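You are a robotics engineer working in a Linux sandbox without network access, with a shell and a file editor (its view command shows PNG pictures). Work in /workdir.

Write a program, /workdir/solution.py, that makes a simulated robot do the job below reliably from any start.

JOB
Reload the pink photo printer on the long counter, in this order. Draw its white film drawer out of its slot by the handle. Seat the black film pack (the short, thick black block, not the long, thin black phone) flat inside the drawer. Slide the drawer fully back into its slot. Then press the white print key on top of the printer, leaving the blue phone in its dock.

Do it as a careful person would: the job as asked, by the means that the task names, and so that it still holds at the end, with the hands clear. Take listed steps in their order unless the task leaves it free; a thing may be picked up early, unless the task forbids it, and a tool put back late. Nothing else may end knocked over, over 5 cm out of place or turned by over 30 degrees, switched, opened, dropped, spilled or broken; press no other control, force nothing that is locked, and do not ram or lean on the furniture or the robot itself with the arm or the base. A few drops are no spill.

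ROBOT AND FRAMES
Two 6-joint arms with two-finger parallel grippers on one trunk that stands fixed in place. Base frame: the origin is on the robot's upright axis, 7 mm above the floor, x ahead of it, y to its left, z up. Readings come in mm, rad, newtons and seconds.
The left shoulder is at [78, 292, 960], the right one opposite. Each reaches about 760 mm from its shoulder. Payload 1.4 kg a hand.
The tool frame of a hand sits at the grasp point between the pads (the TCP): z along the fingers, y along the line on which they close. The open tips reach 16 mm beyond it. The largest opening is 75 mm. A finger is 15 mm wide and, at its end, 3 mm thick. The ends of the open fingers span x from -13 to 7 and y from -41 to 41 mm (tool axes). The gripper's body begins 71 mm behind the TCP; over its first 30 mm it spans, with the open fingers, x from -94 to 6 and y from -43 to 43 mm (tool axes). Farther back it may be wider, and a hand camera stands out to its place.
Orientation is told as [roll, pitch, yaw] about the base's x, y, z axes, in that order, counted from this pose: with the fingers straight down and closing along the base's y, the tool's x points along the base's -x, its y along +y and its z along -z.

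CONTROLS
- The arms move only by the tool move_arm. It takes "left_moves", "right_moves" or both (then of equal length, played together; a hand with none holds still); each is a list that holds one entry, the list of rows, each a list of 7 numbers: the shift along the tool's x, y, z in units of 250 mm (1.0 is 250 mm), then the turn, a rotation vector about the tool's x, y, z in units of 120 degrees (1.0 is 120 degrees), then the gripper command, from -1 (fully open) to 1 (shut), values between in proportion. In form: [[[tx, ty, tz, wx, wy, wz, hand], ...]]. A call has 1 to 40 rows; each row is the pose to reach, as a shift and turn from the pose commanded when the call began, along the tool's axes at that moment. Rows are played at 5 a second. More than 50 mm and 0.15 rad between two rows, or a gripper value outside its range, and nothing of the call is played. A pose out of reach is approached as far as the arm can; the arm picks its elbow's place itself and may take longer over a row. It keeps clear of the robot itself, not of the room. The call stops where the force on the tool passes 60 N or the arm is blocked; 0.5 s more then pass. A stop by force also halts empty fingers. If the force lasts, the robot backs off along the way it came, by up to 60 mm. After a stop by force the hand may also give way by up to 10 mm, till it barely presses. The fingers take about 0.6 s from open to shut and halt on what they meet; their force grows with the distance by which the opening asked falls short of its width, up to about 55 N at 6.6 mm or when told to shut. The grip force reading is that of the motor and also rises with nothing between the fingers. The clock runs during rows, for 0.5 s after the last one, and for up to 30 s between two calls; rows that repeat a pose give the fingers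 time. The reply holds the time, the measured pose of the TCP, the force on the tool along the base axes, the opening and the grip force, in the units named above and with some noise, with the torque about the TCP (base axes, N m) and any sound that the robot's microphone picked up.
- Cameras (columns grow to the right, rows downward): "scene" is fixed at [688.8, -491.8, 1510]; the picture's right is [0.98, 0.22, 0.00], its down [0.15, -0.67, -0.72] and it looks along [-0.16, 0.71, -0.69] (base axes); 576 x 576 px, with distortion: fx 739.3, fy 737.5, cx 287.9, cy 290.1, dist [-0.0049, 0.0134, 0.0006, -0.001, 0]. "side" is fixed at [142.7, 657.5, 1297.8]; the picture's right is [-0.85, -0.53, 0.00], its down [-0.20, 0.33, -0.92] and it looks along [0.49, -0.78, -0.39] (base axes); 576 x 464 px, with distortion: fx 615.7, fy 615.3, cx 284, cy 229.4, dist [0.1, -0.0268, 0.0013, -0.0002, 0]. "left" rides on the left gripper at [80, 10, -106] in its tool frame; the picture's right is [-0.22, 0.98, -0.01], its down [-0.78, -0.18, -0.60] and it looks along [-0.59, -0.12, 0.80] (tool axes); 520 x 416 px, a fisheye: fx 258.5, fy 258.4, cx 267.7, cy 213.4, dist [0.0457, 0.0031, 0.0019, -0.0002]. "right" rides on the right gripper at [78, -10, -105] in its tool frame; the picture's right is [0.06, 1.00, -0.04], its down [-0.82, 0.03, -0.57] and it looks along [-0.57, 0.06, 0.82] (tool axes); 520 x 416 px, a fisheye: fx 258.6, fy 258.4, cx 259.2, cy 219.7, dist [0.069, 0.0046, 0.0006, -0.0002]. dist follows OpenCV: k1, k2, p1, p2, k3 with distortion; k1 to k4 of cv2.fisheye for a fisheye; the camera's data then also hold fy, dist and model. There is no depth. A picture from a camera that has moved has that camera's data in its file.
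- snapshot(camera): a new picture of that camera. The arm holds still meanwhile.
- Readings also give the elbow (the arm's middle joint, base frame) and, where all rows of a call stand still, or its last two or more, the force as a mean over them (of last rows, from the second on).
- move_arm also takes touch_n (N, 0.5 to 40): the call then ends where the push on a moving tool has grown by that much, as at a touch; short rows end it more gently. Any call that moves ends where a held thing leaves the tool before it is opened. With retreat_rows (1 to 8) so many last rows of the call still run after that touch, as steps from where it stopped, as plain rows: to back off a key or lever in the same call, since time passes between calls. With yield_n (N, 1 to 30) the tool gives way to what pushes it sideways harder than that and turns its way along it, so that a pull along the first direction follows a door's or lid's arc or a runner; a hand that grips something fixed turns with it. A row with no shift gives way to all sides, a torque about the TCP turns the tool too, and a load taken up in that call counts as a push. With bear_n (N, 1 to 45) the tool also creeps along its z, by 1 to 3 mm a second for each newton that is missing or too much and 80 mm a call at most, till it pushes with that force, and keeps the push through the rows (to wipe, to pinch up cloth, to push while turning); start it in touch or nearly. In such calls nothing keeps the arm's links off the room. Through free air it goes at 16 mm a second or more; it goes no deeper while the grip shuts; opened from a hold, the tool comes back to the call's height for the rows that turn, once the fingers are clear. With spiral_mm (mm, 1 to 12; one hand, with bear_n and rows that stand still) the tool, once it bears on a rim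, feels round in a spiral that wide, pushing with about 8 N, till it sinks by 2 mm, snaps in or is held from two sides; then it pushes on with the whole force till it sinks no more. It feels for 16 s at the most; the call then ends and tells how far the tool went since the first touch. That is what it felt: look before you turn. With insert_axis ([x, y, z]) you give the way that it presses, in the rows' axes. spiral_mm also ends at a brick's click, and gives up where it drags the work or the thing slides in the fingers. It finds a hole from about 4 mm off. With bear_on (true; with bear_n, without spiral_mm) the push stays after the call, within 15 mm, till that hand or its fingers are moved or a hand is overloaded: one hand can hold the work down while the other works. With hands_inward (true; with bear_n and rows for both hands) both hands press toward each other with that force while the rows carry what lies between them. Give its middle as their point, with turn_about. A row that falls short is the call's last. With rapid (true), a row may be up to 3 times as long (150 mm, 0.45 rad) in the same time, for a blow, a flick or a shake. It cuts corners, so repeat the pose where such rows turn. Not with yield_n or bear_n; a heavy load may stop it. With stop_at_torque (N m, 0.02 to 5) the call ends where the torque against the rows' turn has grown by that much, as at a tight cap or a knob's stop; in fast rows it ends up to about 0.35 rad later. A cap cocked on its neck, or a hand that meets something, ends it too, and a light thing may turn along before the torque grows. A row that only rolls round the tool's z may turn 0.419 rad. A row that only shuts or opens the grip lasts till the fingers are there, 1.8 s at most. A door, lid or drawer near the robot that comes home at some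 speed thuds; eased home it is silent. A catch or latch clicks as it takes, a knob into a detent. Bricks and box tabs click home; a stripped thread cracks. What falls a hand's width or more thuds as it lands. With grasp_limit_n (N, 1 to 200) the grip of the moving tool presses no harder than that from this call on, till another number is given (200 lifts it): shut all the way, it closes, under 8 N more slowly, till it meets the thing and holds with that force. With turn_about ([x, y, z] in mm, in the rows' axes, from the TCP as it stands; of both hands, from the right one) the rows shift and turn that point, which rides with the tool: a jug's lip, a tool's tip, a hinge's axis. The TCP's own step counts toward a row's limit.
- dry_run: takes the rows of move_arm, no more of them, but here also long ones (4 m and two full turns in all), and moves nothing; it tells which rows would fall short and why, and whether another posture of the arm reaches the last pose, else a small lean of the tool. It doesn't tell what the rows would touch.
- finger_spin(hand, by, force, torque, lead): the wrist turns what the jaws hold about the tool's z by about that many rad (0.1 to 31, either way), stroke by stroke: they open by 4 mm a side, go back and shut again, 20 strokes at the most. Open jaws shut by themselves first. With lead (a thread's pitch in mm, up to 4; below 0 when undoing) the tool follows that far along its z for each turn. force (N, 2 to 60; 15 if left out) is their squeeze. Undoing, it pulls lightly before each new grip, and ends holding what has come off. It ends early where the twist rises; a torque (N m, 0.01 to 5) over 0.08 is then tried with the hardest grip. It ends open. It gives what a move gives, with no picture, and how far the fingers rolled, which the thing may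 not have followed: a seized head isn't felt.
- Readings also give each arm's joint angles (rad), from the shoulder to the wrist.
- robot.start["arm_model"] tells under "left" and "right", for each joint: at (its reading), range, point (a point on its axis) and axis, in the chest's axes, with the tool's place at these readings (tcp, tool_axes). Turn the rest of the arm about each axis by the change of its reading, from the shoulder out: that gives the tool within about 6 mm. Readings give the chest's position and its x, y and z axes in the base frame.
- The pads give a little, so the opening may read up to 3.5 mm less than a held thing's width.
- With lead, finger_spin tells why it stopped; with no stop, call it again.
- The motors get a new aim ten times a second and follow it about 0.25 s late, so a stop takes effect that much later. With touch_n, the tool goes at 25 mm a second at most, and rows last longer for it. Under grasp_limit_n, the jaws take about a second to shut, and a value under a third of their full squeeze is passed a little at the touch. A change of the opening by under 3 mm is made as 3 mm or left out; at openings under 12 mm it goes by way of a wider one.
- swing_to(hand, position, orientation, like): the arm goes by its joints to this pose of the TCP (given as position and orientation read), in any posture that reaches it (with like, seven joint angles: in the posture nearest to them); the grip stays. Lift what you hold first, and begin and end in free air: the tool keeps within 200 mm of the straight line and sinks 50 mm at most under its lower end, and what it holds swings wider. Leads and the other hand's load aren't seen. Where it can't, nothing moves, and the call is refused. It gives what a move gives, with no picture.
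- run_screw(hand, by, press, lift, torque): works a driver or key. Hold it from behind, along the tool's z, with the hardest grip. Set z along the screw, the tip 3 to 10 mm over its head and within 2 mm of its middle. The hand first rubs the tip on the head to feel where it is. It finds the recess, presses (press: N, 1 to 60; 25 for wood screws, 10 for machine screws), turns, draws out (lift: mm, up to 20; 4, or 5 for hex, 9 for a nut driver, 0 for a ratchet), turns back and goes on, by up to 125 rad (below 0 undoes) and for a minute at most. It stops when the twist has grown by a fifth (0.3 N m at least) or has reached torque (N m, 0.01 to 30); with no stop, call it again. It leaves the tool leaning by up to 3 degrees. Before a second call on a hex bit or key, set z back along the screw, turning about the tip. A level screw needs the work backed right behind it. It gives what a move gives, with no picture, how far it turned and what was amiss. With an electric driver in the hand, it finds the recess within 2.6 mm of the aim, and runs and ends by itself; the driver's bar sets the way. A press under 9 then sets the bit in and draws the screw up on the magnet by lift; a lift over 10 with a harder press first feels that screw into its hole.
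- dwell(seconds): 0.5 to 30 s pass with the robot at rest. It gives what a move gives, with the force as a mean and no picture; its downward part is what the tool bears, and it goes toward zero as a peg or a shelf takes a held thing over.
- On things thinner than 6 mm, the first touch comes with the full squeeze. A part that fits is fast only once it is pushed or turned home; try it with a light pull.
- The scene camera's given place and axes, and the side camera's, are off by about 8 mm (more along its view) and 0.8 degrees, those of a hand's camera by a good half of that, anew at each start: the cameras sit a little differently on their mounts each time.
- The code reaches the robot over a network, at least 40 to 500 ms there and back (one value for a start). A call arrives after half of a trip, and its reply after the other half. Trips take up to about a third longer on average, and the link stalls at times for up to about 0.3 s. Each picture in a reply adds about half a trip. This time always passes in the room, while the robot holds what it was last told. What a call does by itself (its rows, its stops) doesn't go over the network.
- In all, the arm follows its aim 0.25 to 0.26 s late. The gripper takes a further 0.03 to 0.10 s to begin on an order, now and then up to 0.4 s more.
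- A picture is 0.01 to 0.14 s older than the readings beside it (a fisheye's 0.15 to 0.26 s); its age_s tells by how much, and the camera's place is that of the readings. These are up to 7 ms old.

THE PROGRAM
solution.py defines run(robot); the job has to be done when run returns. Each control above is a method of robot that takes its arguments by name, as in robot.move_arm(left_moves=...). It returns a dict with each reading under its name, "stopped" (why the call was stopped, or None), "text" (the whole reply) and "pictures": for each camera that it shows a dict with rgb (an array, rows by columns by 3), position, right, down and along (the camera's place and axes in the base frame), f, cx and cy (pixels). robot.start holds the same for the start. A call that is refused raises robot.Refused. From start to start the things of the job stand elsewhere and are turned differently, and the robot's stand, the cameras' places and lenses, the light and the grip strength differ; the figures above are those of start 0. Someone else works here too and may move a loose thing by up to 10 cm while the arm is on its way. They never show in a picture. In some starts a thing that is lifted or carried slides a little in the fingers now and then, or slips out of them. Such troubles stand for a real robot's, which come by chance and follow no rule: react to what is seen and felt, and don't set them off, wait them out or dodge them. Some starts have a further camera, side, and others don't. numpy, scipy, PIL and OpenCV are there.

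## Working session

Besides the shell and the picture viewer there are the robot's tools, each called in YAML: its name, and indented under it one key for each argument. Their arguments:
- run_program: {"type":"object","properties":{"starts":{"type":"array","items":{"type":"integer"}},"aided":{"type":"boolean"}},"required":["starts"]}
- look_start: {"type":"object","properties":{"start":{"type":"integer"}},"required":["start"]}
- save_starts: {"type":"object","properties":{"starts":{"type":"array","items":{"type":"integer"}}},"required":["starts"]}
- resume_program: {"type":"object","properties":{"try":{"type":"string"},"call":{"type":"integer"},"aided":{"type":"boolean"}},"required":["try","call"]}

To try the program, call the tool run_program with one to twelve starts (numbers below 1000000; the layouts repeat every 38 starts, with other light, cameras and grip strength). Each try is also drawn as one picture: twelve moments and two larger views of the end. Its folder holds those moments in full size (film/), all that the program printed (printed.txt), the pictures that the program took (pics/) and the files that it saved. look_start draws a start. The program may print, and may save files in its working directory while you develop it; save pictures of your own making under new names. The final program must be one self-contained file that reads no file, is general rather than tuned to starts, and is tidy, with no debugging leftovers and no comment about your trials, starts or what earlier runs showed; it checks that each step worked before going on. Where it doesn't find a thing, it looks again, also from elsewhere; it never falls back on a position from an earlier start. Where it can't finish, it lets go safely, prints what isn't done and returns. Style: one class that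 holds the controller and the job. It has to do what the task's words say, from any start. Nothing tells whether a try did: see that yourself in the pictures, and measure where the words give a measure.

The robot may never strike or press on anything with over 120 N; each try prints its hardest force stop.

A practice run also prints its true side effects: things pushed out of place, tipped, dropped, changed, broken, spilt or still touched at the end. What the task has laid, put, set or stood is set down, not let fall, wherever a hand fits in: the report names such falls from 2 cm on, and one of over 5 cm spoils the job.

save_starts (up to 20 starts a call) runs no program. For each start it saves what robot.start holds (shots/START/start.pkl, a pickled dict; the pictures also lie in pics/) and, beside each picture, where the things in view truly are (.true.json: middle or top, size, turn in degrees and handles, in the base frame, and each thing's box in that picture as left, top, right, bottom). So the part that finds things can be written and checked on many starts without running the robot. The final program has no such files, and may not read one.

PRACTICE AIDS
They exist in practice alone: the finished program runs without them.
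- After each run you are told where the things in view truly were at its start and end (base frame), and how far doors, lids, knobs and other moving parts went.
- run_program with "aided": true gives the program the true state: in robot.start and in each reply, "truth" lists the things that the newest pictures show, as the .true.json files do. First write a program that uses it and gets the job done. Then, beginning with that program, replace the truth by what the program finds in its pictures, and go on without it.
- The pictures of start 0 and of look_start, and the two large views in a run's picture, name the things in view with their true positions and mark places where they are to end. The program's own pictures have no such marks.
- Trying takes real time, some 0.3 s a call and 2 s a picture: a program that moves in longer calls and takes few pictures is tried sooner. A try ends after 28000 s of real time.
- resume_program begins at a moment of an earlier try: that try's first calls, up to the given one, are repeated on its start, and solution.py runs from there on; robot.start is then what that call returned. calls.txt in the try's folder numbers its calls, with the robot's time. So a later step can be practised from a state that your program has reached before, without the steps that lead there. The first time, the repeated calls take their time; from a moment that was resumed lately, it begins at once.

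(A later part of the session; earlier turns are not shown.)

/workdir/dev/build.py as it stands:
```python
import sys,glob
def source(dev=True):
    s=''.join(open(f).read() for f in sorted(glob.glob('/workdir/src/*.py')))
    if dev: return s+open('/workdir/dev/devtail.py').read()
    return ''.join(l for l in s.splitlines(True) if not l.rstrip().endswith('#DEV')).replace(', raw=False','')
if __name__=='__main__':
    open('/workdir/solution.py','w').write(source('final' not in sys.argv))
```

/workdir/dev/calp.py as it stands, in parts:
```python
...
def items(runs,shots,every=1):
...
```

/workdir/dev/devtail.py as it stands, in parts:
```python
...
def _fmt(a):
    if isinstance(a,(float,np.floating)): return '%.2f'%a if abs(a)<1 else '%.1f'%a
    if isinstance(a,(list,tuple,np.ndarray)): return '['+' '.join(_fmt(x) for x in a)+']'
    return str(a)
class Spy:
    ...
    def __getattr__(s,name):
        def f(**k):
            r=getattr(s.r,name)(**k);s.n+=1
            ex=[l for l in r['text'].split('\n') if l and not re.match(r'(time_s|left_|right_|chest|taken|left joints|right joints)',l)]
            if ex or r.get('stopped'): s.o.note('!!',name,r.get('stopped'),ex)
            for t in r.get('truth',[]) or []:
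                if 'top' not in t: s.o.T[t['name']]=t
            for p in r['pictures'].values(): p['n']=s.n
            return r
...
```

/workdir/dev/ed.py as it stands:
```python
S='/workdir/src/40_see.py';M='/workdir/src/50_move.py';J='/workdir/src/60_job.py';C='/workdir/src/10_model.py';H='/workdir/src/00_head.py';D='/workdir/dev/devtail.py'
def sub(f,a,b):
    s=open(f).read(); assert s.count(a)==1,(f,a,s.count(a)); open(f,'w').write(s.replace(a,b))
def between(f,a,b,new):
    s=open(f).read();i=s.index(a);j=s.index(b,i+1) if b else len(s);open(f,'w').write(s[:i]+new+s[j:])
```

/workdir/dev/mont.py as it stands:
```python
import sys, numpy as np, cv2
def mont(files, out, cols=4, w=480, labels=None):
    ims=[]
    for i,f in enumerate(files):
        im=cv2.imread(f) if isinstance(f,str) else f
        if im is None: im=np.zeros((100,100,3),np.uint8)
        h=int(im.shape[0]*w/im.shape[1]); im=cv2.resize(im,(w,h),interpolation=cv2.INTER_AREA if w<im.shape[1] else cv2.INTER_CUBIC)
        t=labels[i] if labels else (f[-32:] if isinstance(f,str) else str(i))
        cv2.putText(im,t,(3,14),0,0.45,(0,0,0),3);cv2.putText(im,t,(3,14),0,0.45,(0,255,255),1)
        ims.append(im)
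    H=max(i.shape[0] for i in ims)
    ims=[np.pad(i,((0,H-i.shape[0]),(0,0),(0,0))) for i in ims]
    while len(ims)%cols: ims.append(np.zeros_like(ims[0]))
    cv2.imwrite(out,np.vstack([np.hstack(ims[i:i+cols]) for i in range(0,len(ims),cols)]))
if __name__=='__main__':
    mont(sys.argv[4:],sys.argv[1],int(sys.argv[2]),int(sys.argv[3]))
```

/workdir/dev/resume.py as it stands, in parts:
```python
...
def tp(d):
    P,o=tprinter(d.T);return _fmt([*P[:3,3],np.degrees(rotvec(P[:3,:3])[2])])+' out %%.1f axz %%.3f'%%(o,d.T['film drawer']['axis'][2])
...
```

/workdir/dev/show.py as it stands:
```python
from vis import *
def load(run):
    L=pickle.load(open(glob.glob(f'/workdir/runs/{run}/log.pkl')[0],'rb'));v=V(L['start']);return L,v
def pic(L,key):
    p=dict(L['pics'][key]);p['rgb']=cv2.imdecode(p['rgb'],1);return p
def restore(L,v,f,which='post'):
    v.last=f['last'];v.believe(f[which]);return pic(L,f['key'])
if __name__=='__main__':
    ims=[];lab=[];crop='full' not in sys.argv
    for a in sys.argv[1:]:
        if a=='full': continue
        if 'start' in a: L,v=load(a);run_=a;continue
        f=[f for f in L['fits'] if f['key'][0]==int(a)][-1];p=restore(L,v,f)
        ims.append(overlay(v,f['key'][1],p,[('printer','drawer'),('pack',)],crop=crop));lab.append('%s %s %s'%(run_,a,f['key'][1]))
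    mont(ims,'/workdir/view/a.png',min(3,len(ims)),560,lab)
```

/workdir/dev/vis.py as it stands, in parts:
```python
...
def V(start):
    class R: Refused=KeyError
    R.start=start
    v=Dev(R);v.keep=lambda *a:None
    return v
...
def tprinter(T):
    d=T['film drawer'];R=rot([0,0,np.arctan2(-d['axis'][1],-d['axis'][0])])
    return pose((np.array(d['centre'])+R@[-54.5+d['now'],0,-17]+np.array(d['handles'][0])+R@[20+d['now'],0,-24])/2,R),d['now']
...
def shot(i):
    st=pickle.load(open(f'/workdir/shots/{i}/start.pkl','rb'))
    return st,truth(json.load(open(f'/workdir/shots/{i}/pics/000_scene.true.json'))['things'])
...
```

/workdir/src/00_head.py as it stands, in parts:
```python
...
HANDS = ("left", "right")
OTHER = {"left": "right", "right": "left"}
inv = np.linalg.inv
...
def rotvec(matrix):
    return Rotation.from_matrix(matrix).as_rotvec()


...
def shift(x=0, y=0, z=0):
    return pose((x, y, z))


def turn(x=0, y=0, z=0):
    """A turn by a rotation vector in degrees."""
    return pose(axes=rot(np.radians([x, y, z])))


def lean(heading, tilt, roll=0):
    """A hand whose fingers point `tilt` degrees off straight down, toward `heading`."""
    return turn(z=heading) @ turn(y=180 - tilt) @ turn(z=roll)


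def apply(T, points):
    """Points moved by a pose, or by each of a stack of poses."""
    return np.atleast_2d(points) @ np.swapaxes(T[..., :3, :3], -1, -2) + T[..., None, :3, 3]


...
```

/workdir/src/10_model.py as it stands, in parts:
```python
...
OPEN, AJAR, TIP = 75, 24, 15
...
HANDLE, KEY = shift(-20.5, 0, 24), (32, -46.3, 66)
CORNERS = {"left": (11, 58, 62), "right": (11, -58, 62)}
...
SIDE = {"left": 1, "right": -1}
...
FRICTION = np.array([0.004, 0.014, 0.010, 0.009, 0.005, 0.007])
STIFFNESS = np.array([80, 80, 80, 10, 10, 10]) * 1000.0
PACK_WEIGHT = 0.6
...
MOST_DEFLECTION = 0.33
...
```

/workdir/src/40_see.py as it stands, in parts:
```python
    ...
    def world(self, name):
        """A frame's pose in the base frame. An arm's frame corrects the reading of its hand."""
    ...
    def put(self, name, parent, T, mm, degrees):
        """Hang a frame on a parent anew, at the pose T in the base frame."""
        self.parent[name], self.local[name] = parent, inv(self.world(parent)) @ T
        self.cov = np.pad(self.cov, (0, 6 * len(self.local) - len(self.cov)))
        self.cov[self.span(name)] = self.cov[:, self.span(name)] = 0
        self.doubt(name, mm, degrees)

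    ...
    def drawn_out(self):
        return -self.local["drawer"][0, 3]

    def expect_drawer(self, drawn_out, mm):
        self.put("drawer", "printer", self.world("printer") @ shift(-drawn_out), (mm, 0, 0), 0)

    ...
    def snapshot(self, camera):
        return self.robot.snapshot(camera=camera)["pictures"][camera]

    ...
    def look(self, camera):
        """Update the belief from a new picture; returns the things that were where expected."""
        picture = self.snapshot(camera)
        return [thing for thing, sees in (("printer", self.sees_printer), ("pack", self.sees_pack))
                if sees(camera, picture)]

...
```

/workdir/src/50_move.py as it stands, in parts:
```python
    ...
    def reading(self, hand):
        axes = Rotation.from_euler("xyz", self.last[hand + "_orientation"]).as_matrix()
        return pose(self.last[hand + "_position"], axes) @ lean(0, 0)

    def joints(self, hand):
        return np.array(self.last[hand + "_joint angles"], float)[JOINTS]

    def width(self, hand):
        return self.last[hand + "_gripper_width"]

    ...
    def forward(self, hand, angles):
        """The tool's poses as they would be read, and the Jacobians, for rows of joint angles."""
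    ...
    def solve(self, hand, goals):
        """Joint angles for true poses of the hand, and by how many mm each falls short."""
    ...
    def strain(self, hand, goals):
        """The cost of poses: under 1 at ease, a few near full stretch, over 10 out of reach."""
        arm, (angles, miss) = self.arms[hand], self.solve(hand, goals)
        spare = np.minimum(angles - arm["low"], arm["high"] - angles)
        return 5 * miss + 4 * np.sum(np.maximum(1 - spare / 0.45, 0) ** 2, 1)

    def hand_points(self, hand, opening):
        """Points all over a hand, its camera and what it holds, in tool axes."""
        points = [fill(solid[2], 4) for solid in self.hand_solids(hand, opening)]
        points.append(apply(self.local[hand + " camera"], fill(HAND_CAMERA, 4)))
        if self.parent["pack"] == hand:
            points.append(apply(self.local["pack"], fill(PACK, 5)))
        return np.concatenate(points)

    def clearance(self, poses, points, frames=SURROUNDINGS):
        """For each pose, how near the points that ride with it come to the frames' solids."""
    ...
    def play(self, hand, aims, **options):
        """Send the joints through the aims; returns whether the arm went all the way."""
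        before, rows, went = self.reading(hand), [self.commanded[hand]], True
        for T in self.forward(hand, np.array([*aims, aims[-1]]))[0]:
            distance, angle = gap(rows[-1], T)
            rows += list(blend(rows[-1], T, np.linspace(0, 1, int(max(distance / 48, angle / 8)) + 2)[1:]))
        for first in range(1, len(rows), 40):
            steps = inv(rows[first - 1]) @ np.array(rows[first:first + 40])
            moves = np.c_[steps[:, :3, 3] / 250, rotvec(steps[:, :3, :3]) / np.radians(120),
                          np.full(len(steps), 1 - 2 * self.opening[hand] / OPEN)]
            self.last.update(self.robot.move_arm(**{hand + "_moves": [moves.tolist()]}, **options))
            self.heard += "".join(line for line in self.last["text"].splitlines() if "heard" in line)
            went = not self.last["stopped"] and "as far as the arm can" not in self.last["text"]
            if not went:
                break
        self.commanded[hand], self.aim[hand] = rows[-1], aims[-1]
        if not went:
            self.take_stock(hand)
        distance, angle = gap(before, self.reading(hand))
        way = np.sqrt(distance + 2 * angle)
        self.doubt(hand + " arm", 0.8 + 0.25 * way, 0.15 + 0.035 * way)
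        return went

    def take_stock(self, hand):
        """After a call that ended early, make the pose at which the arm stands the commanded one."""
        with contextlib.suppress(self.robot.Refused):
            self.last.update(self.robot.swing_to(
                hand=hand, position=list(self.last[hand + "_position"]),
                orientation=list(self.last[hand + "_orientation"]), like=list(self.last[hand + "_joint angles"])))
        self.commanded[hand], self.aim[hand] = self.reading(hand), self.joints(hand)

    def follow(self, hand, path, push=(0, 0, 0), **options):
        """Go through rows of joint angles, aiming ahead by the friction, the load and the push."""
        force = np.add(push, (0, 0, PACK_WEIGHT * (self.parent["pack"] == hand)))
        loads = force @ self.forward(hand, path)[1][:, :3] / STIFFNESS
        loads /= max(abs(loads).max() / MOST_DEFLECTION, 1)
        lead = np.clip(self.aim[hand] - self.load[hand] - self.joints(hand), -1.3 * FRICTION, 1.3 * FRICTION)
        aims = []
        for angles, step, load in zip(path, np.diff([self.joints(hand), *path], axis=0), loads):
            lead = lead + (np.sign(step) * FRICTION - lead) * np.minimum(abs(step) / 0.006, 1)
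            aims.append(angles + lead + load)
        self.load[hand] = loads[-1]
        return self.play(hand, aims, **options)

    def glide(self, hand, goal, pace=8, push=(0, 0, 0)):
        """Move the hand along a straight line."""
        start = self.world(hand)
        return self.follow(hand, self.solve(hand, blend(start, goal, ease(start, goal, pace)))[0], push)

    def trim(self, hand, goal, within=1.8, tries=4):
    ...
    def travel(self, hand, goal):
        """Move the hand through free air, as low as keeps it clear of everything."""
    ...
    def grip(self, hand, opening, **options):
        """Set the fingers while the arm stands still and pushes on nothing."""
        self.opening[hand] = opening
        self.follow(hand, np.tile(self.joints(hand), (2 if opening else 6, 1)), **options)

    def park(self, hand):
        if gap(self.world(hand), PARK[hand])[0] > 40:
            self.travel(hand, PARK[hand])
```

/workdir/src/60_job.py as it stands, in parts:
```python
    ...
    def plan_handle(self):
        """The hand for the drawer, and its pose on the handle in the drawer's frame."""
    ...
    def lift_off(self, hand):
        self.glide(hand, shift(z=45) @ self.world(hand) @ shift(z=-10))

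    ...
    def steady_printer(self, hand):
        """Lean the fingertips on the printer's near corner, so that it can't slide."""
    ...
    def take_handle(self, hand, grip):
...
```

```bash
cd /workdir/dev && cat > tkey.py <<'E'
from vis import *
for i in range(20):
    st,T=shot(i);v=V(st);P,now=tprinter(T)
    if i==0:
        a=v.arms['left'];print(a['low'].round(2).tolist(),a['high'].round(2).tolist()); print(apply(inv(a['tool']),a['point'][3:]))
    v.put('counter',None,shift(z=P[2,3]),0,0);v.put('printer','counter',P,0,0);v.expect_drawer(0,0)
    out=[]
    key=apply(P,KEY)[0]
    for roll in (90,45,0,135,180):
      best=[]
      for hand,side in SIDE.items():
        x,y=(key-v.arms[hand]['point'][0])[:2]
        ts=np.arange(36,80,2)
        poses=np.array([shift(*key)@shift(z=10)@lean(np.degrees(np.arctan2(y,x))-8*side*np.sin(np.radians(roll)),t,roll*side)@shift(z=-TIP) for t in ts])
        q,m=v.solve(hand,poses);c=v.strain(hand,poses)+((ts-40)/30)**2;room=v.clearance(poses,v.hand_points(hand,0));c+=np.maximum(5-room,0)
        k=c.argmin();best.append((c[k],'%s t%d q%.2f m%2.0f c%5.1f'%(hand[0],ts[k],q[k,2],m[k],c[k])))
      out.append(min(best)[1])
    print('%2d'%i,key.round(),' | '.join(out))
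E
python3 tkey.py
```

```text
[-2.53, -1.49, 0.36, -1.49, 0.08, -2.01] [2.97, 2.01, 3.0, 1.49, 3.06, 2.01]
[[ -43.8   -0.6 -240.3]
 [ -80.   -16.4 -166.3]
 [ -44.    -0.  -131. ]]
 0 [758.  48. 859.] l t60 q0.77 m 0 c  0.6 | l t68 q0.80 m 0 c  2.4 | l t70 q0.77 m 0 c  1.3 | l t74 q1.11 m56 c290.5 | l t50 q0.66 m163 c820.5
 1 [729.  53. 871.] l t52 q0.83 m 0 c  0.4 | l t58 q0.77 m 0 c  2.0 | l t62 q0.82 m 0 c  1.0 | l t74 q1.35 m56 c290.2 | l t42 q0.73 m161 c809.1
 2 [762.  54. 864.] l t62 q0.81 m 0 c  0.6 | l t68 q0.77 m 0 c  2.4 | l t72 q0.80 m 0 c  1.4 | l t74 q1.09 m56 c290.6 | l t50 q0.63 m163 c821.6
 3 [734.  28. 866.] l t56 q0.83 m 0 c  0.5 | l t62 q0.78 m 0 c  2.1 | l t66 q0.82 m 0 c  1.1 | l t74 q1.24 m56 c290.3 | l t46 q0.72 m162 c813.8
 4 [774.  -9. 871.] r t74 q0.73 m 0 c  1.4 | r t78 q0.66 m 0 c  3.4 | r t76 q0.43 m 0 c  7.2 | r t74 q0.80 m56 c290.9 | r t58 q0.48 m166 c837.3
 5 [729. -60. 862.] r t50 q0.78 m 0 c  0.3 | r t58 q0.82 m 0 c  1.9 | r t60 q0.77 m 0 c  0.9 | r t74 q1.36 m56 c290.1 | r t42 q0.77 m161 c808.2
 6 [773. -52. 870.] r t66 q0.78 m 0 c  0.8 | r t72 q0.74 m 0 c  2.7 | r t74 q0.71 m 0 c  1.7 | r t74 q0.99 m56 c290.7 | r t54 q0.60 m164 c827.4
 7 [759. -96. 861.] r t56 q0.82 m 0 c  0.5 | r t62 q0.77 m 0 c  2.2 | r t66 q0.81 m 0 c  1.1 | r t74 q1.23 m56 c290.4 | r t46 q0.71 m162 c814.0
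 8 [765.  53. 872.] l t62 q0.76 m 0 c  0.7 | l t70 q0.79 m 0 c  2.5 | l t72 q0.75 m 0 c  1.4 | l t74 q1.07 m56 c290.7 | l t52 q0.64 m163 c823.4
 9 [754.  59. 866.] l t58 q0.79 m 0 c  0.5 | l t64 q0.75 m 0 c  2.3 | l t68 q0.79 m 0 c  1.2 | l t74 q1.18 m56 c290.5 | l t48 q0.68 m162 c817.3
10 [748. -24. 857.] r t60 q0.77 m 0 c  0.6 | r t68 q0.80 m 0 c  2.4 | r t70 q0.77 m 0 c  1.3 | r t74 q1.10 m56 c290.5 | r t50 q0.66 m163 c820.5
11 [756.  16. 862.] l t64 q0.77 m 0 c  0.7 | l t72 q0.79 m 0 c  2.6 | l t74 q0.76 m 0 c  1.5 | l t74 q1.02 m56 c290.7 | l t52 q0.59 m164 c825.4
12 [755. -80. 862.] r t56 q0.80 m 0 c  0.5 | r t62 q0.75 m 0 c  2.2 | r t66 q0.79 m 0 c  1.1 | r t74 q1.22 m56 c290.4 | r t46 q0.69 m162 c814.7
13 [748.  40. 866.] l t58 q0.77 m 0 c  0.5 | l t66 q0.81 m 0 c  2.3 | l t68 q0.77 m 0 c  1.2 | l t74 q1.16 m56 c290.5 | l t48 q0.67 m163 c817.9
14 [773.  13. 857.] l t72 q0.72 m 0 c  1.3 | l t78 q0.69 m 0 c  3.3 | l t76 q0.52 m 0 c 14.9 | l t74 q0.81 m56 c291.0 | l t58 q0.51 m165 c835.5
15 [741. 107. 861.] l t50 q0.83 m 0 c  0.3 | l t56 q0.77 m 0 c  1.9 | l t60 q0.82 m 0 c  0.9 | l t74 q1.38 m56 c290.0 | l t42 q0.81 m161 c807.2
16 [761.  20. 869.] l t66 q0.77 m 0 c  0.8 | l t74 q0.79 m 0 c  2.7 | l t72 q0.61 m 0 c  2.2 | l t74 q0.98 m56 c290.8 | l t54 q0.59 m164 c827.8
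17 [749.  -6. 868.] r t64 q0.80 m 0 c  0.7 | r t70 q0.77 m 0 c  2.5 | r t72 q0.73 m 0 c  1.5 | r t74 q1.05 m56 c290.6 | r t52 q0.62 m164 c824.1
18 [757. 120. 865.] l t54 q0.84 m 0 c  0.4 | l t60 q0.79 m 0 c  2.0 | l t64 q0.83 m 0 c  1.1 | l t74 q1.30 m56 c290.2 | l t44 q0.74 m161 c811.2
19 [743. -42. 874.] r t56 q0.77 m 0 c  0.5 | r t64 q0.80 m 0 c  2.2 | r t66 q0.76 m 0 c  1.2 | r t74 q1.22 m56 c290.4 | r t46 q0.67 m162 c815.4
```

```bash
cd /workdir/dev && python3 - <<'E'
from ed import *
sub(D,"r'(time_s|left_|right_|chest|taken|left joints|right joints)'","r'(time_s|left_|right_|chest|taken|left joints|right joints|stops so far|stopped in)'")
E
cat > x1.py <<'E'
def test(d):
    h='left'
    def tip(): return (inv(d.world('printer'))@d.world(h)@shift(z=TIP))[:3,3]-KEY
    def show(*a):
        print(*a,'tip',_fmt(tip()),'w',d.width(h),'ff',d.last[h+'_finger_force'],'F',d.last[h+'_ft_force'],d.last['stopped'] and d.last['stopped'][:80])
    def tr():
        d.snapshot('scene');print('   key',d.T['photo printer print key']['now'],tp(d))
    G=d.world(h);show('start');tr();d.snapshot('left')
    d.glide(h,shift(z=10)@G,3);show('up10');tr();d.snapshot('left')
    d.glide(h,shift(z=20)@G,3);show('up20');tr();d.snapshot('left')
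    d.grip(h,0);show('relax');tr()
    d.glide(h,d.world(h)@shift(z=-8),3);show('back8');tr();d.snapshot('left')
    d.grip(h,14);show('open');tr();d.snapshot('left')
    d.glide(h,shift(z=20)@G,3);show('up20');tr();d.snapshot('left')
E
python3 resume.py 014_start8 166 x1.py
```

```text
(no output)
```

resume_program:
  try: "014_start8"
  call: 166
  aided: true

```text
start 8: the program ran to its end; ended at 274 s after 21 calls; force stops 0; side effects: the hand isn't clear of photo printer print; picture: runs/015_start8/film.png
truly, at the start (base frame, mm): film drawer middle [784.0, 101.0, 823.0], slid to 0.0 (shut 0.0, open 110.0); film pack middle [543.0, -156.0, 815.0], turned 76.0 degrees; photo printer print key middle [764.0, 54.0, 869.0], slid to -0.0 (shut 0.0, open 3.0); mobile phone middle [615.0, -335.0, 810.0], turned 96.0 degrees; card pouch middle [603.0, -455.0, 806.0], turned 95.0 degrees; card pouch middle [614.0, -584.0, 806.0], turned 95.0 degrees
truly, at the end (base frame, mm): film drawer middle [785.0, 98.0, 823.0], slid to 0.5 (shut 0.0, open 110.0); film pack middle [786.0, 98.0, 828.0], turned 92.0 degrees; film drawer top [789.0, 98.0, 819.0], turned -88.0 degrees; photo printer print key middle [764.0, 51.0, 869.0], slid to -0.0 (shut 0.0, open 3.0); mobile phone middle [842.0, 122.0, 872.0], turned 92.0 degrees; photo printer middle [834.0, 62.0, 839.0], turned -88.0 degrees; photo printer cord middle [1022.0, 86.0, 828.0]; card pouch middle [603.0, -455.0, 806.0], turned 95.0 degrees; second counter top drawer middle [735.0, -143.0, 614.0], slid to 0.0 (shut 0.0, open 448.0); mobile phone middle [615.0, -335.0, 810.0], turned 96.0 degrees; photo printer plug middle [1110.0, 68.0, 891.0], turned -85.0 degrees; charging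 pad middle [857.0, 405.0, 813.0], turned -85.0 degrees; card pouch middle [614.0, -584.0, 806.0], turned 95.0 degrees; charging pad cord middle [1011.0, 360.0, 815.0]; charging pad plug middle [1090.0, 317.0, 891.0], turned -85.0 degrees
truly, parts that move: film drawer slides from 0 (shut) to 110 (open) mm: 0 at the start, 0 to 110 on the way, 0.5 at the end; photo printer print key slides from 0 (shut) to 3 (open) mm: -0 at the start, -0 to 3 on the way, -0 at the end; printer bed slides from -50 (shut) to 65 (open) mm: 0 at the start, 0 to 0 on the way, 0 at the end; second counter top drawer slides from 0 (shut) to 448 (open) mm: 0 at the start, 0 to 0 on the way, 0 at the end; printer gantry slides from 0 (shut) to 66 (open) mm: 0.1 at the start, 0.1 to 0.1 on the way, 0.1 at the end; print head slides from -65 (shut) to 80 (open) mm: 0 at the start, 0 to 0 on the way, 0 at the end; filament printer switch slides from 0 (shut) to 12 (open) mm: 0 at the start, 0 to 0 on the way, 0 at the end
start tip [1.5 -0.39 1.3] w 0.0 ff 39.1 F [3.8, -1.1, -0.3] None
   key 0.1 [728.3 98.8 806.0 0.57] out 0.5 axz 0.000
up10 tip [-0.58 0.98 2.4] w 0.0 ff 39.5 F [-2.6, 0.0, -2.0] None
   key -0.0 [728.3 98.8 806.0 0.57] out 0.5 axz 0.000
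up20 tip [-1.0 0.48 10.5] w 0.0 ff 40.1 F [7.1, -2.9, -1.6] None
   key -0.0 [728.3 98.8 806.0 0.57] out 0.5 axz 0.000
relax tip [-2.7 0.93 7.0] w 0.0 ff 40.0 F [6.2, -2.0, -2.3] None
   key -0.0 [728.3 98.8 806.0 0.57] out 0.5 axz 0.000
back8 tip [-11.7 5.3 1.2] w 0.0 ff 39.2 F [5.9, -2.1, -1.2] None
   key -0.0 [728.3 98.8 806.0 0.57] out 0.5 axz 0.000
open tip [-10.2 4.4 4.5] w 14.0 ff 0.0 F [5.2, -2.0, -0.2] None
   key -0.0 [728.3 98.8 806.0 0.57] out 0.5 axz 0.000
up20 tip [-4.1 1.5 10.4] w 14.0 ff 0.1 F [-7.3, 2.9, 0.6] None
   key -0.0 [731.3 96.0 806.0 1.7] out 0.5 axz 0.000
```

```bash
cd /workdir/dev && ls ../runs/015_start8/pics | tr '\n' ' '; cat ../runs/015_start8/notes.txt | cut -c1-250; cat mont.py; python3 - <<'E'
import cv2,glob
from mont import mont
fs=sorted(glob.glob('../runs/015_start8/pics/*scene.png'))[-7:]
ims=[cv2.imread(f) for f in fs]
cv2.imwrite('../view/b.png',ims[0])
E
```

```text
200_scene.json 200_scene.png 201_left.json 201_left.png 203_scene.json 203_scene.png 204_left.json 204_left.png 206_scene.json 206_scene.png 207_left.json 207_left.png 209_scene.json 209_scene.png 211_scene.json 211_scene.png 212_left.json 212_left.png 214_scene.json 214_scene.png 215_left.json 215_left.png 217_scene.json 217_scene.png 218_left.json 218_left.png 5 264s     glide left [762.1 61.9 888.6] err [-1.9 1.3 -8.5] 1.5 q 0.75 w 0.00
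8 266s     glide left [762.1 61.9 898.6] err [-2.3 0.80 -10.4] 1.6 q 0.75 w 0.00
11 269s     grip left 0 w 0.00 moved [-1.6 0.40 -3.3]
13 270s     glide left [751.8 66.4 888.3] err [-2.5 0.90 -9.0] 1.5 q 0.84 w 0.00
16 272s     grip left 14 w 14.0 moved [1.4 -0.80 3.1]
19 274s     glide left [762.1 61.9 898.6] err [-5.3 1.8 -10.2] 2.8 q 0.75 w 14.0
import sys, numpy as np, cv2
def mont(files, out, cols=4, w=480, labels=None):
    ims=[]
    for i,f in enumerate(files):
        im=cv2.imread(f) if isinstance(f,str) else f
        if im is None: im=np.zeros((100,100,3),np.uint8)
        h=int(im.shape[0]*w/im.shape[1]); im=cv2.resize(im,(w,h),interpolation=cv2.INTER_AREA if w<im.shape[1] else cv2.INTER_CUBIC)
        t=labels[i] if labels else (f[-32:] if isinstance(f,str) else str(i))
        cv2.putText(im,t,(3,14),0,0.45,(0,0,0),3);cv2.putText(im,t,(3,14),0,0.45,(0,255,255),1)
        ims.append(im)
    H=max(i.shape[0] for i in ims)
    ims=[np.pad(i,((0,H-i.shape[0]),(0,0),(0,0))) for i in ims]
    while len(ims)%cols: ims.append(np.zeros_like(ims[0]))
    cv2.imwrite(out,np.vstack([np.hstack(ims[i:i+cols]) for i in range(0,len(ims),cols)]))
if __name__=='__main__':
    mont(sys.argv[4:],sys.argv[1],int(sys.argv[2]),int(sys.argv[3]))
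```

View /workdir/view/b.png

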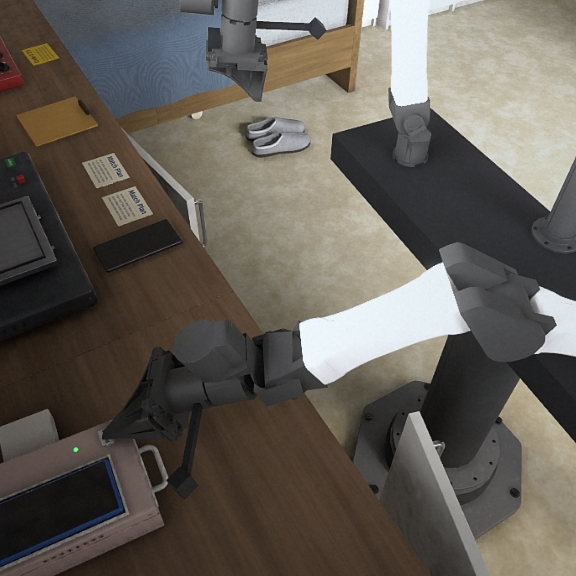

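```bash
cd /workdir/dev && python3 - <<'E'
from ed import *
between(M,"    def take_stock","    def follow",'''    def take_stock(self, hand):
        """After a call that ended early, make the pose at which the arm stands the commanded one."""
        self.commanded[hand], self.aim[hand] = self.reading(hand), self.joints(hand)
        self.load[hand] = np.zeros(6)
        with contextlib.suppress(self.robot.Refused):
            self.last.update(self.robot.swing_to(
                hand=hand, position=list(self.last[hand + "_position"]),
                orientation=list(self.last[hand + "_orientation"]), like=list(self.last[hand + "_joint angles"])))

''')
E
cat > x1.py <<'E'
def test(d):
    h='left'
    def tip(): return (inv(d.world('printer'))@d.world(h)@shift(z=TIP))[:3,3]-KEY
    def show(*a):
        print(*a,'tip',_fmt(tip()),'w',d.width(h),'ff',d.last[h+'_finger_force'],'F',d.last[h+'_ft_force'],d.last['stopped'] and d.last['stopped'][:80])
    def tr():
        d.snapshot('scene');print('   key',d.T['photo printer print key']['now'],tp(d))
    G=d.world(h);show('start');tr();d.snapshot('left')
    d.glide(h,shift(z=10)@G,3);show('up10');tr();d.snapshot('left')
    d.glide(h,shift(z=20)@G,3);show('up20');tr();d.snapshot('left')
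    d.grip(h,0);show('relax');tr()
    d.glide(h,d.world(h)@shift(z=-8),3);show('back8');tr();d.snapshot('left')
    d.grip(h,14);show('open');tr();d.snapshot('left')
    d.glide(h,shift(z=20)@G,3);show('up20');tr();d.snapshot('left')
E
python3 resume.py 014_start8 167 x1.py
```

```text
(no output)
```

resume_program:
  try: "014_start8"
  call: 167
  aided: true

```text
start 8: the program ran to its end; ended at 277 s after 21 calls; force stops 0; side effects: photo printer print is still touched; picture: runs/016_start8/film.png
truly, at the start (base frame, mm): film drawer middle [784.0, 101.0, 823.0], slid to 0.0 (shut 0.0, open 110.0); film pack middle [543.0, -156.0, 815.0], turned 76.0 degrees; photo printer print key middle [764.0, 54.0, 869.0], slid to -0.0 (shut 0.0, open 3.0); mobile phone middle [615.0, -335.0, 810.0], turned 96.0 degrees; card pouch middle [603.0, -455.0, 806.0], turned 95.0 degrees; card pouch middle [614.0, -584.0, 806.0], turned 95.0 degrees
truly, at the end (base frame, mm): film drawer middle [778.0, 116.0, 826.0], slid to 0.5 (shut 0.0, open 110.0); film pack middle [778.0, 116.0, 830.0], turned 79.0 degrees; film drawer top [781.0, 115.0, 821.0], turned -102.0 degrees; photo printer print key middle [747.0, 77.0, 874.0], slid to -0.0 (shut 0.0, open 3.0); photo printer middle [817.0, 70.0, 843.0], turned -102.0 degrees; mobile phone middle [839.0, 128.0, 874.0], turned 79.0 degrees; photo printer cord middle [1012.0, 74.0, 836.0]; card pouch middle [603.0, -455.0, 806.0], turned 95.0 degrees; mobile phone middle [615.0, -335.0, 810.0], turned 96.0 degrees; charging pad middle [857.0, 405.0, 813.0], turned -85.0 degrees; second counter top drawer middle [735.0, -143.0, 614.0], slid to 0.0 (shut 0.0, open 448.0); photo printer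 plug middle [1110.0, 68.0, 891.0], turned -85.0 degrees; card pouch middle [614.0, -584.0, 806.0], turned 95.0 degrees; charging pad cord middle [1011.0, 360.0, 815.0]; charging pad plug middle [1090.0, 317.0, 891.0], turned -85.0 degrees
truly, parts that move: film drawer slides from 0 (shut) to 110 (open) mm: 0 at the start, 0 to 0.5 on the way, 0.5 at the end; photo printer print key slides from 0 (shut) to 3 (open) mm: -0 at the start, -0 to 3 on the way, -0 at the end; second counter top drawer slides from 0 (shut) to 448 (open) mm: 0 at the start, 0 to 0 on the way, 0 at the end
start tip [-12.7 11.6 4.4] w 0.0 ff 39.3 F [6.0, -1.0, -2.2] None
   key -0.0 [723.4 115.2 808.0 -7.5] out 0.5 axz 0.000
up10 tip [-13.4 13.2 6.3] w 0.0 ff 39.7 F [16.0, -6.2, -5.1] None
   key -0.0 [723.4 116.8 808.0 -8.0] out 0.5 axz 0.000
up20 tip [-14.6 13.7 4.1] w 0.0 ff 40.3 F [10.5, -2.9, -7.1] None
   key -0.0 [723.5 118.7 807.0 -9.2] out 0.5 axz 0.000
relax tip [-14.4 14.3 3.2] w 0.0 ff 40.2 F [1.2, -0.1, -3.0] None
   key -0.0 [724.0 119.7 807.0 -9.2] out 0.5 axz 0.000
back8 tip [-15.1 16.6 1.5] w 0.0 ff 40.2 F [25.2, -7.3, -7.4] None
   key -0.0 [724.1 123.2 806.0 -11.0] out 0.5 axz -0.010
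open tip [-12.0 15.9 7.2] w 14.0 ff 0.0 F [6.7, -1.1, -4.4] None
   key -0.0 [724.6 125.3 806.0 -11.5] out 0.5 axz 0.000
up20 tip [-11.9 18.8 13.5] w 14.0 ff 0.6 F [-0.3, 1.2, -4.1] None
   key -0.0 [725.1 126.8 808.5 -11.5] out 0.5 axz 0.000
```

```bash
cd /workdir/dev && python3 - <<'E'
import cv2,glob
from mont import mont
a=sorted(glob.glob('../runs/015_start8/pics/*left.png'));b=sorted(glob.glob('../runs/016_start8/pics/*left.png'))
sa=sorted(glob.glob('../runs/015_start8/pics/*scene.png'));sb=sorted(glob.glob('../runs/016_start8/pics/*scene.png'))
ims=[cv2.imread(f)[150:250,205:330] for f in (a[0],b[0],b[3],b[5])]+[cv2.imread(f)[405:485,65:165] for f in (sa[0],sb[0],sb[4],sb[6])]
mont(ims,'../view/a.png',4,420,['pressed,relaxed','after lift','back8','open']*2)
E
```

```text
(no output)
```

View /workdir/view/a.png

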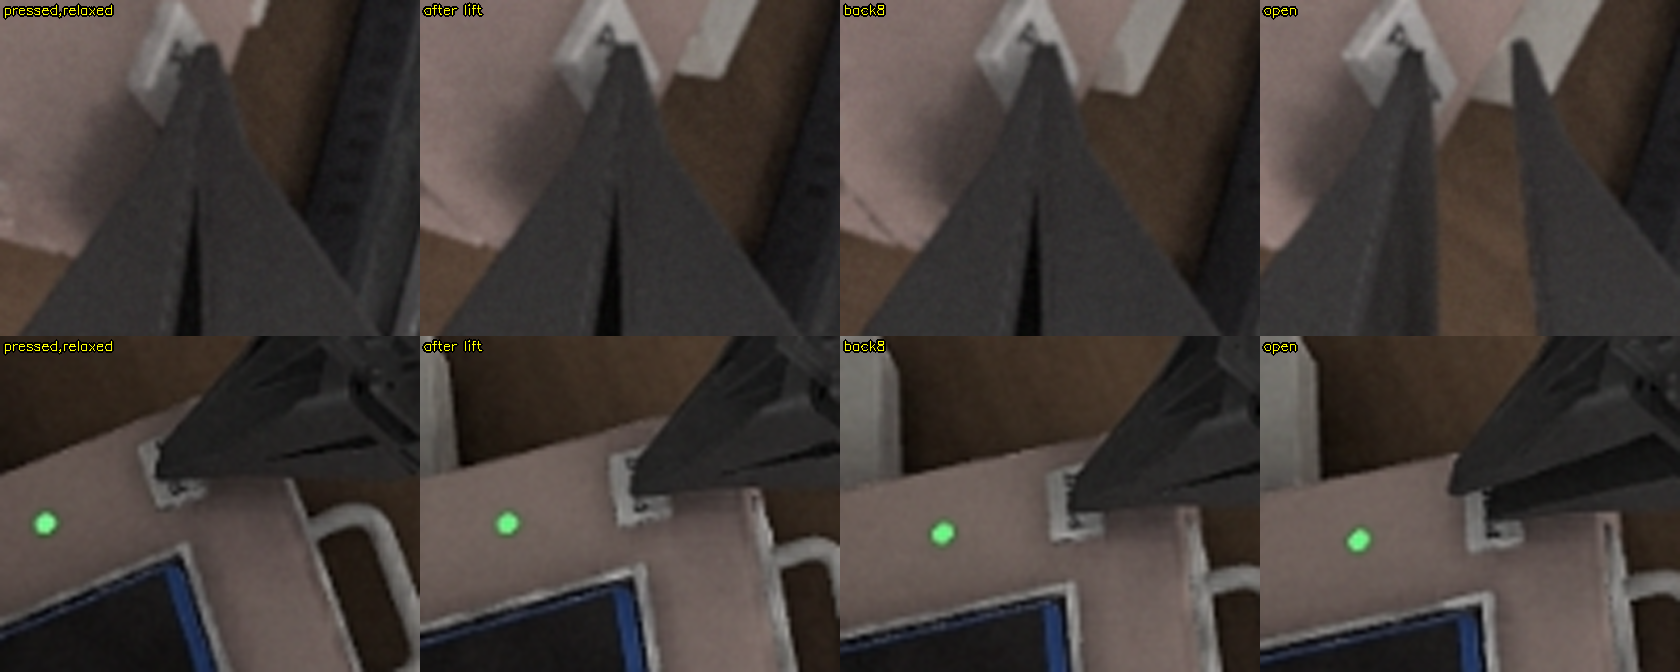

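```bash
cd /workdir/dev && cat > t2.py <<'E'
from show import *
run,h,a,b=sys.argv[1],sys.argv[2],int(sys.argv[3]),int(sys.argv[4])
L,v=load(run);ims=[];lab=[]
for f in L['fits']:
    n,c=f['key']
    if a<=n<=b and c=='scene' and f['frames'][0]=='printer':
        p=restore(L,v,f);P=v.world('printer');R=v.reading(h)@shift(z=TIP)
        print(n,'%.0fs'%v.last['time_s'],'P',P[:3,3],'%.1f'%np.degrees(rotvec(P[:3,:3])[2]),'out %.0f'%v.drawn_out(),'corner',apply(P,CORNERS[h])[0],'tip read',R[:3,3],'F',v.last[h+'_ft_force'])
        ims.append(p['rgb'][380:540,40:240,::-1]);lab.append(str(n))
mont(ims,'../view/a.png',4,400,lab)
E
python3 t2.py 014_start13 right 126 170; python3 t2.py 014_start8 right 120 150;python3 t2.py 014_start13 right 126 170 >/dev/null
```

```text
127 229s P [710.7  83.4 797.2] 2.6 out 110 corner [724.4  26.  859.2] tip read [733.3  22.5 844.7] F [-0.9, -0.8, 11.0]
129 231s P [725.9  83.9 797.1] 2.6 out 106 corner [739.5  26.4 859.1] tip read [734.1  21.5 844.6] F [-1.0, -0.4, 11.4]
132 235s P [716.2  86.7 797.1] 3.3 out 109 corner [730.5  29.4 859.1] tip read [733.4  23.  844.8] F [0.8, 0.6, 10.7]
158 279s P [716.5  86.7 797. ] 3.3 out 110 corner [730.9  29.4 859. ] tip read [741.8  30.3 843.4] F [-3.4, -1.2, 11.9]
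160 281s P [723.3  84.5 796.9] 3.6 out 103 corner [737.9  27.3 858.9] tip read [742.9  28.4 843.2] F [-2.5, -0.7, 12.8]
163 285s P [723.5  84.5 796.8] 3.6 out 80 corner [738.   27.2 858.8] tip read [742.9  28.4 843.2] F [-2.6, -1.4, 12.1]
167 289s P [744.8  91.1 796.7] 3.8 out 80 corner [759.6  33.9 858.7] tip read [726.7  20.7 791.1] F [9.7, 2.6, -1.2]
170 293s P [717.   90.3 796.6] 4.2 out 80 corner [732.2  33.3 858.6] tip read [726.7  20.7 791.2] F [9.2, 2.4, -0.4]
131 213s P [739.5 102.6 805.5] 1.4 out 110 corner [751.9  44.9 867.5] tip read [748.1  44.5 854.5] F [-6.2, -3.3, 12.9]
133 215s P [739.7 102.5 805.6] 1.4 out 98 corner [752.   44.8 867.6] tip read [748.5  44.4 854.4] F [-5.8, -2.1, 12.9]
136 218s P [739.9 102.6 805.5] 1.3 out 75 corner [752.3  44.8 867.5] tip read [748.6  44.4 854.5] F [-5.7, -2.6, 12.6]
139 221s P [740.1 102.5 805.6] 1.3 out 51 corner [752.4  44.8 867.6] tip read [749.1  44.6 854.5] F [-4.6, -2.2, 12.8]
142 224s P [740.1 102.5 805.5] 1.3 out 25 corner [752.5  44.8 867.5] tip read [749.1  44.5 854.5] F [-5.0, -1.8, 12.0]
145 227s P [741.4 102.2 805.5] 0.8 out -1 corner [753.2  44.4 867.5] tip read [749.8  44.2 854.4] F [-2.0, -0.6, 12.9]
```

View /workdir/view/a.png

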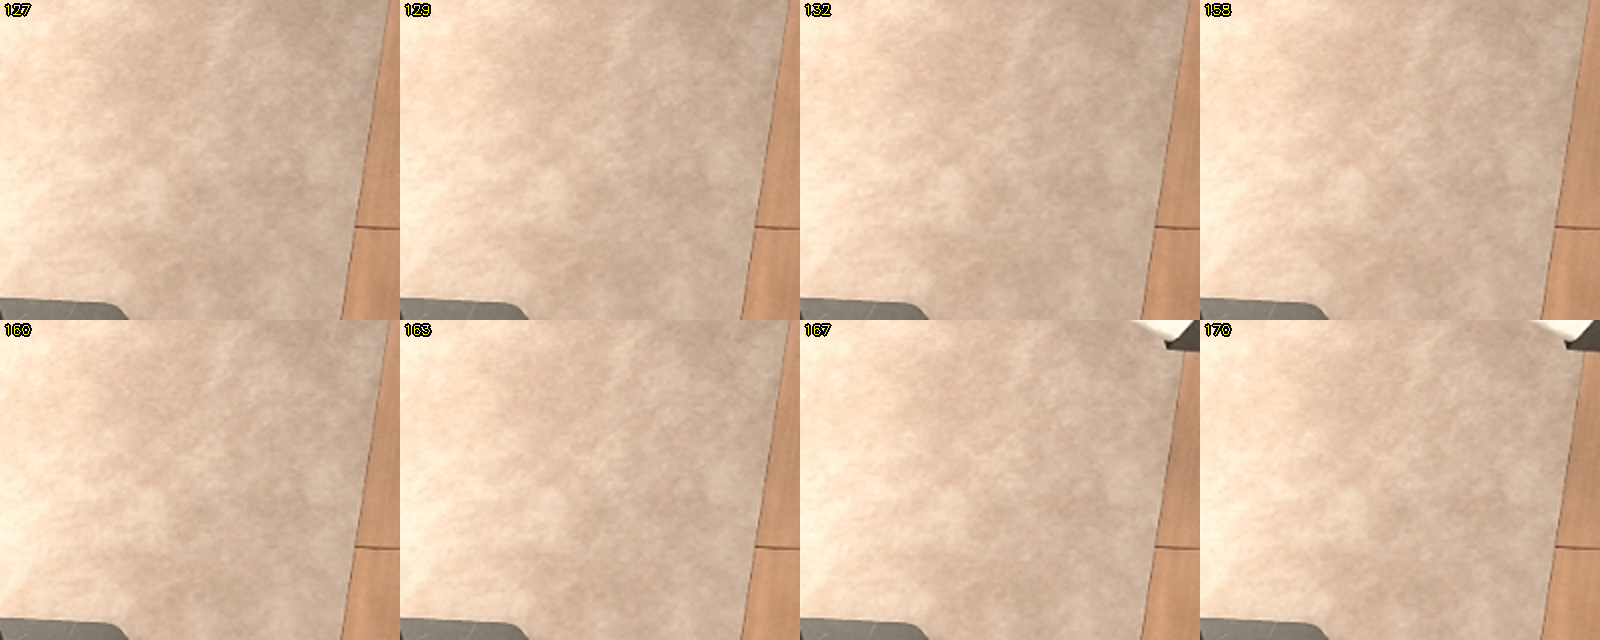

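```bash
cd /workdir/dev && python3 - <<'E'
from ed import *
between(M,"    def follow","    def glide",'''    def follow(self, hand, path, push=(0, 0, 0), **options):
        """Go through rows of joint angles, aiming ahead by the friction, the load and the push."""
        force = np.add(push, (0, 0, PACK_WEIGHT * (self.parent["pack"] == hand)))
        loads = force @ self.forward(hand, path)[1][:, :3] / STIFFNESS
        loads /= max(abs(loads).max() / MOST_DEFLECTION, 1)
        lead = np.clip(self.aim[hand] - self.load[hand] - self.joints(hand), -1.3 * FRICTION, 1.3 * FRICTION)
        # The push changes little by little, for a sudden change makes the fingertips jab.
        former = self.aim[hand] - self.joints(hand) - lead - loads[0]
        fading = int(np.max(abs(former) / (3 * FRICTION))) + 1
        rows = np.minimum(range(max(len(path), fading)), len(path) - 1)
        aims = []
        for row, step in zip(rows, np.diff([self.joints(hand), *path[rows]], axis=0)):
            lead = lead + (np.sign(step) * FRICTION - lead) * np.minimum(abs(step) / 0.006, 1)
            aims.append(path[row] + lead + loads[row] + former * max(1 - (len(aims) + 1) / fading, 0))
        self.load[hand] = loads[-1]
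        return self.play(hand, aims, **options)

''')
sub(M,'''        if not went:
            self.take_stock(hand)
''','''        if not went:
            for arm in HANDS if self.last["stopped"] else [hand]:
                self.take_stock(arm)
''')
E
grep -n "SEATED?" ../runs/014_start13/notes.txt ../runs/014_start8/notes.txt
cat > x1.py <<'E'
def test(d):
    h='right';d.park('left')
    spot=apply(d.world('printer'),(-100,-150,0))[0]
    x,y=(spot-d.arms[h]['point'][0])[:2];H=np.degrees(np.arctan2(y,x));side=turn(z=H)[:3,1]
    for tilt,roll,w in ((55,-90,0),(40,0,0),(50,-60,0),(15,0,0),(30,-90,0),(40,0,20)):
        G=shift(*spot)@lean(H,tilt,roll)@shift(z=-TIP)
        print(tilt,roll,w,'room',d.clearance([G],d.hand_points(h,w)[d.hand_points(h,w)[:,2]<-20]).round(),end=': ')
        d.opening[h]=w;d.travel(h,shift(z=25)@G);d.look(h);d.glide(h,shift(z=2)@G,4)
        d.glide(h,G,3,(0,0,-8));p=d.world(h)@shift(z=TIP);out=[]
        for f in (2,3,4,5,6,7,8,9,10):
            d.glide(h,G,3,side*-f+(0,0,-8));m=((d.world(h)@shift(z=TIP))-p)[:3,3]@-side;out.append('%d:%.1f'%(f,m))
            if m>16: break
        print(' '.join(out),'Fz',d.last[h+'_ft_force'][2],'dz',_fmt((p-G@shift(z=TIP))[2,3]))
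        d.glide(h,shift(z=5)@d.world(h),3);d.glide(h,shift(z=40)@d.world(h))
E
python3 resume.py 014_start13 104 x1.py; sed -n 100,108p ../runs/014_start13/calls.txt
```

```text
../runs/014_start13/notes.txt:157:107 188s SEATED? 1.1 1.0 0.62
../runs/014_start8/notes.txt:164:113 178s SEATED? 0.99 0.86 0.52
100 179.7 s snapshot
101 181.2 s move_arm
102 181.5 s snapshot
103 183.2 s move_arm
104 184.5 s move_arm
105 186.9 s move_arm
106 188.4 s move_arm
107 188.7 s snapshot
108 193.7 s move_arm
```

```bash
cd /workdir/dev && python3 resume.py 014_start13 107 x1.py
```

```text
(no output)
```

resume_program:
  try: "014_start13"
  call: 107

```text
start 13: the program ran to its end; ended at 366 s after 90 calls; force stops 0; side effects: none; picture: runs/017_start13/film.png
truly, at the start (base frame, mm): film drawer middle [767.0, 88.0, 817.0], slid to 0.0 (shut 0.0, open 110.0); film pack middle [590.0, -108.0, 808.0], turned -109.0 degrees; photo printer print key middle [747.0, 40.0, 863.0], slid to -0.0 (shut 0.0, open 3.0)
truly, at the end (base frame, mm): film drawer middle [656.0, 83.0, 817.0], slid to 110.0 (shut 0.0, open 110.0); film pack middle [656.0, 84.0, 821.0], turned -87.0 degrees; film drawer top [660.0, 83.0, 812.0], turned -87.0 degrees; photo printer print key middle [745.0, 42.0, 863.0], slid to -0.0 (shut 0.0, open 3.0); mobile phone middle [612.0, -349.0, 804.0], turned 95.0 degrees; photo printer middle [814.0, 54.0, 832.0], turned -87.0 degrees; second counter top drawer middle [721.0, -158.0, 608.0], slid to 0.0 (shut 0.0, open 448.0); mobile phone middle [821.0, 115.0, 866.0], turned 94.0 degrees; trip form middle [541.0, 489.0, 800.0], its own corners [[601.0, 602.0, 800.0], [455.0, 583.0, 800.0], [482.0, 375.0, 800.0], [628.0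, 394.0, 800.0]], 100% lying open; printer bed middle [845.0, -392.0, 860.0], slid to 0.0 (shut -50.0, open 65.0); card pouch middle [593.0, -471.0, 800.0], turned 95.0 degrees; photo printer cord middle [1001.0, 78.0, 826.0]; printer gantry middle [930.0, -357.0, 984.0], slid to 0.1 (shut 0.0, open 66.0); print head middle [905.0, -386.0, 979.0], slid to 0.0 (shut -65.0, open 80.0); paper stack middle [537.0, 749.0, 805.0], turned 0.0 degrees
truly, parts that move: film drawer slides from 0 (shut) to 110 (open) mm: 0 at the start, 0 to 110 on the way, 110 at the end; photo printer print key slides from 0 (shut) to 3 (open) mm: -0 at the start, -0 to -0 on the way, -0 at the end; second counter top drawer slides from 0 (shut) to 448 (open) mm: 0 at the start, 0 to 0 on the way, 0 at the end; printer bed slides from -50 (shut) to 65 (open) mm: 0 at the start, 0 to 0 on the way, 0 at the end; printer gantry slides from 0 (shut) to 66 (open) mm: 0.1 at the start, 0.1 to 0.1 on the way, 0.1 at the end; print head slides from -65 (shut) to 80 (open) mm: 0 at the start, 0 to 0 on the way, 0 at the end; second counter middle drawer slides from 0 (shut) to 448 (open) mm: 0 at the start, 0 to 0 on the way, 0 at the end
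55 -90 0 room [6.]: 2:2.2 3:2.9 4:3.4 5:3.9 6:4.3 7:5.8 8:12.5 9:21.4 Fz 7.3 dz -1.4
40 0 0 room [22.]: 2:3.2 3:3.5 4:3.9 5:4.4 6:4.8 7:5.4 8:6.4 9:10.1 10:13.1 Fz 10.9 dz 3.9
50 -60 0 room [15.]: 2:3.6 3:4.2 4:4.8 5:5.2 6:5.8 7:7.7 8:17.1 Fz 7.1 dz -2.3
15 0 0 room [32.]: 2:2.2 3:2.6 4:2.8 5:3.6 6:4.0 7:4.5 8:5.2 9:5.5 10:6.8 Fz 13.3 dz 2.0
30 -90 0 room [25.]: 2:1.7 3:2.2 4:2.6 5:3.2 6:3.4 7:4.8 8:9.0 9:13.8 10:26.6 Fz 7.1 dz -0.31
40 0 20 room [22.]: 2:3.3 3:3.8 4:4.5 5:5.1 6:5.4 7:6.0 8:6.5 9:7.1 10:10.9 Fz 12.4 dz 4.4
```

```bash
cd /workdir/dev && cat > x1.py <<'E'
def test(d):
    d.needs_steadying=True;h,g=d.plan_handle();o=OTHER[h]
    d.steady_printer(o);B=d.world(o);B[2,3]+=6;d.take_handle(h,g)
    inward=d.world('printer')[:3,0];S=d.world(h)
    def show(*a):
        d.snapshot('scene');print(*a,tp(d),'hand',_fmt((d.world(h)-S)[:3,3]),'F',d.last[h+'_ft_force'],'T',d.last[h+'_ft_torque'],'brace',_fmt((d.world(o)-B)[:3,3]),d.last[o+'_ft_force'])
        return tprinter(d.T)[0][0,3]
    x0=show('start')
    for f in (2,4,5,6,7,8,9,10):
        d.glide(h,S,3,inward*f)
        if show('f',f)-x0>4 or tprinter(d.T)[1]<107: break
    n=12
    for k in range(14):
        d.glide(h,shift(*inward*7)@d.world(h),1.5,inward*f)
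        if show('n',n)-x0>4: break
        if k%2 and n>2: n-=2;d.glide(o,B,3,(0,0,-n))
    d.glide(o,B);d.lift_off(o)
E
python3 resume.py 014_start13 107 x1.py
```

```text
(no output)
```

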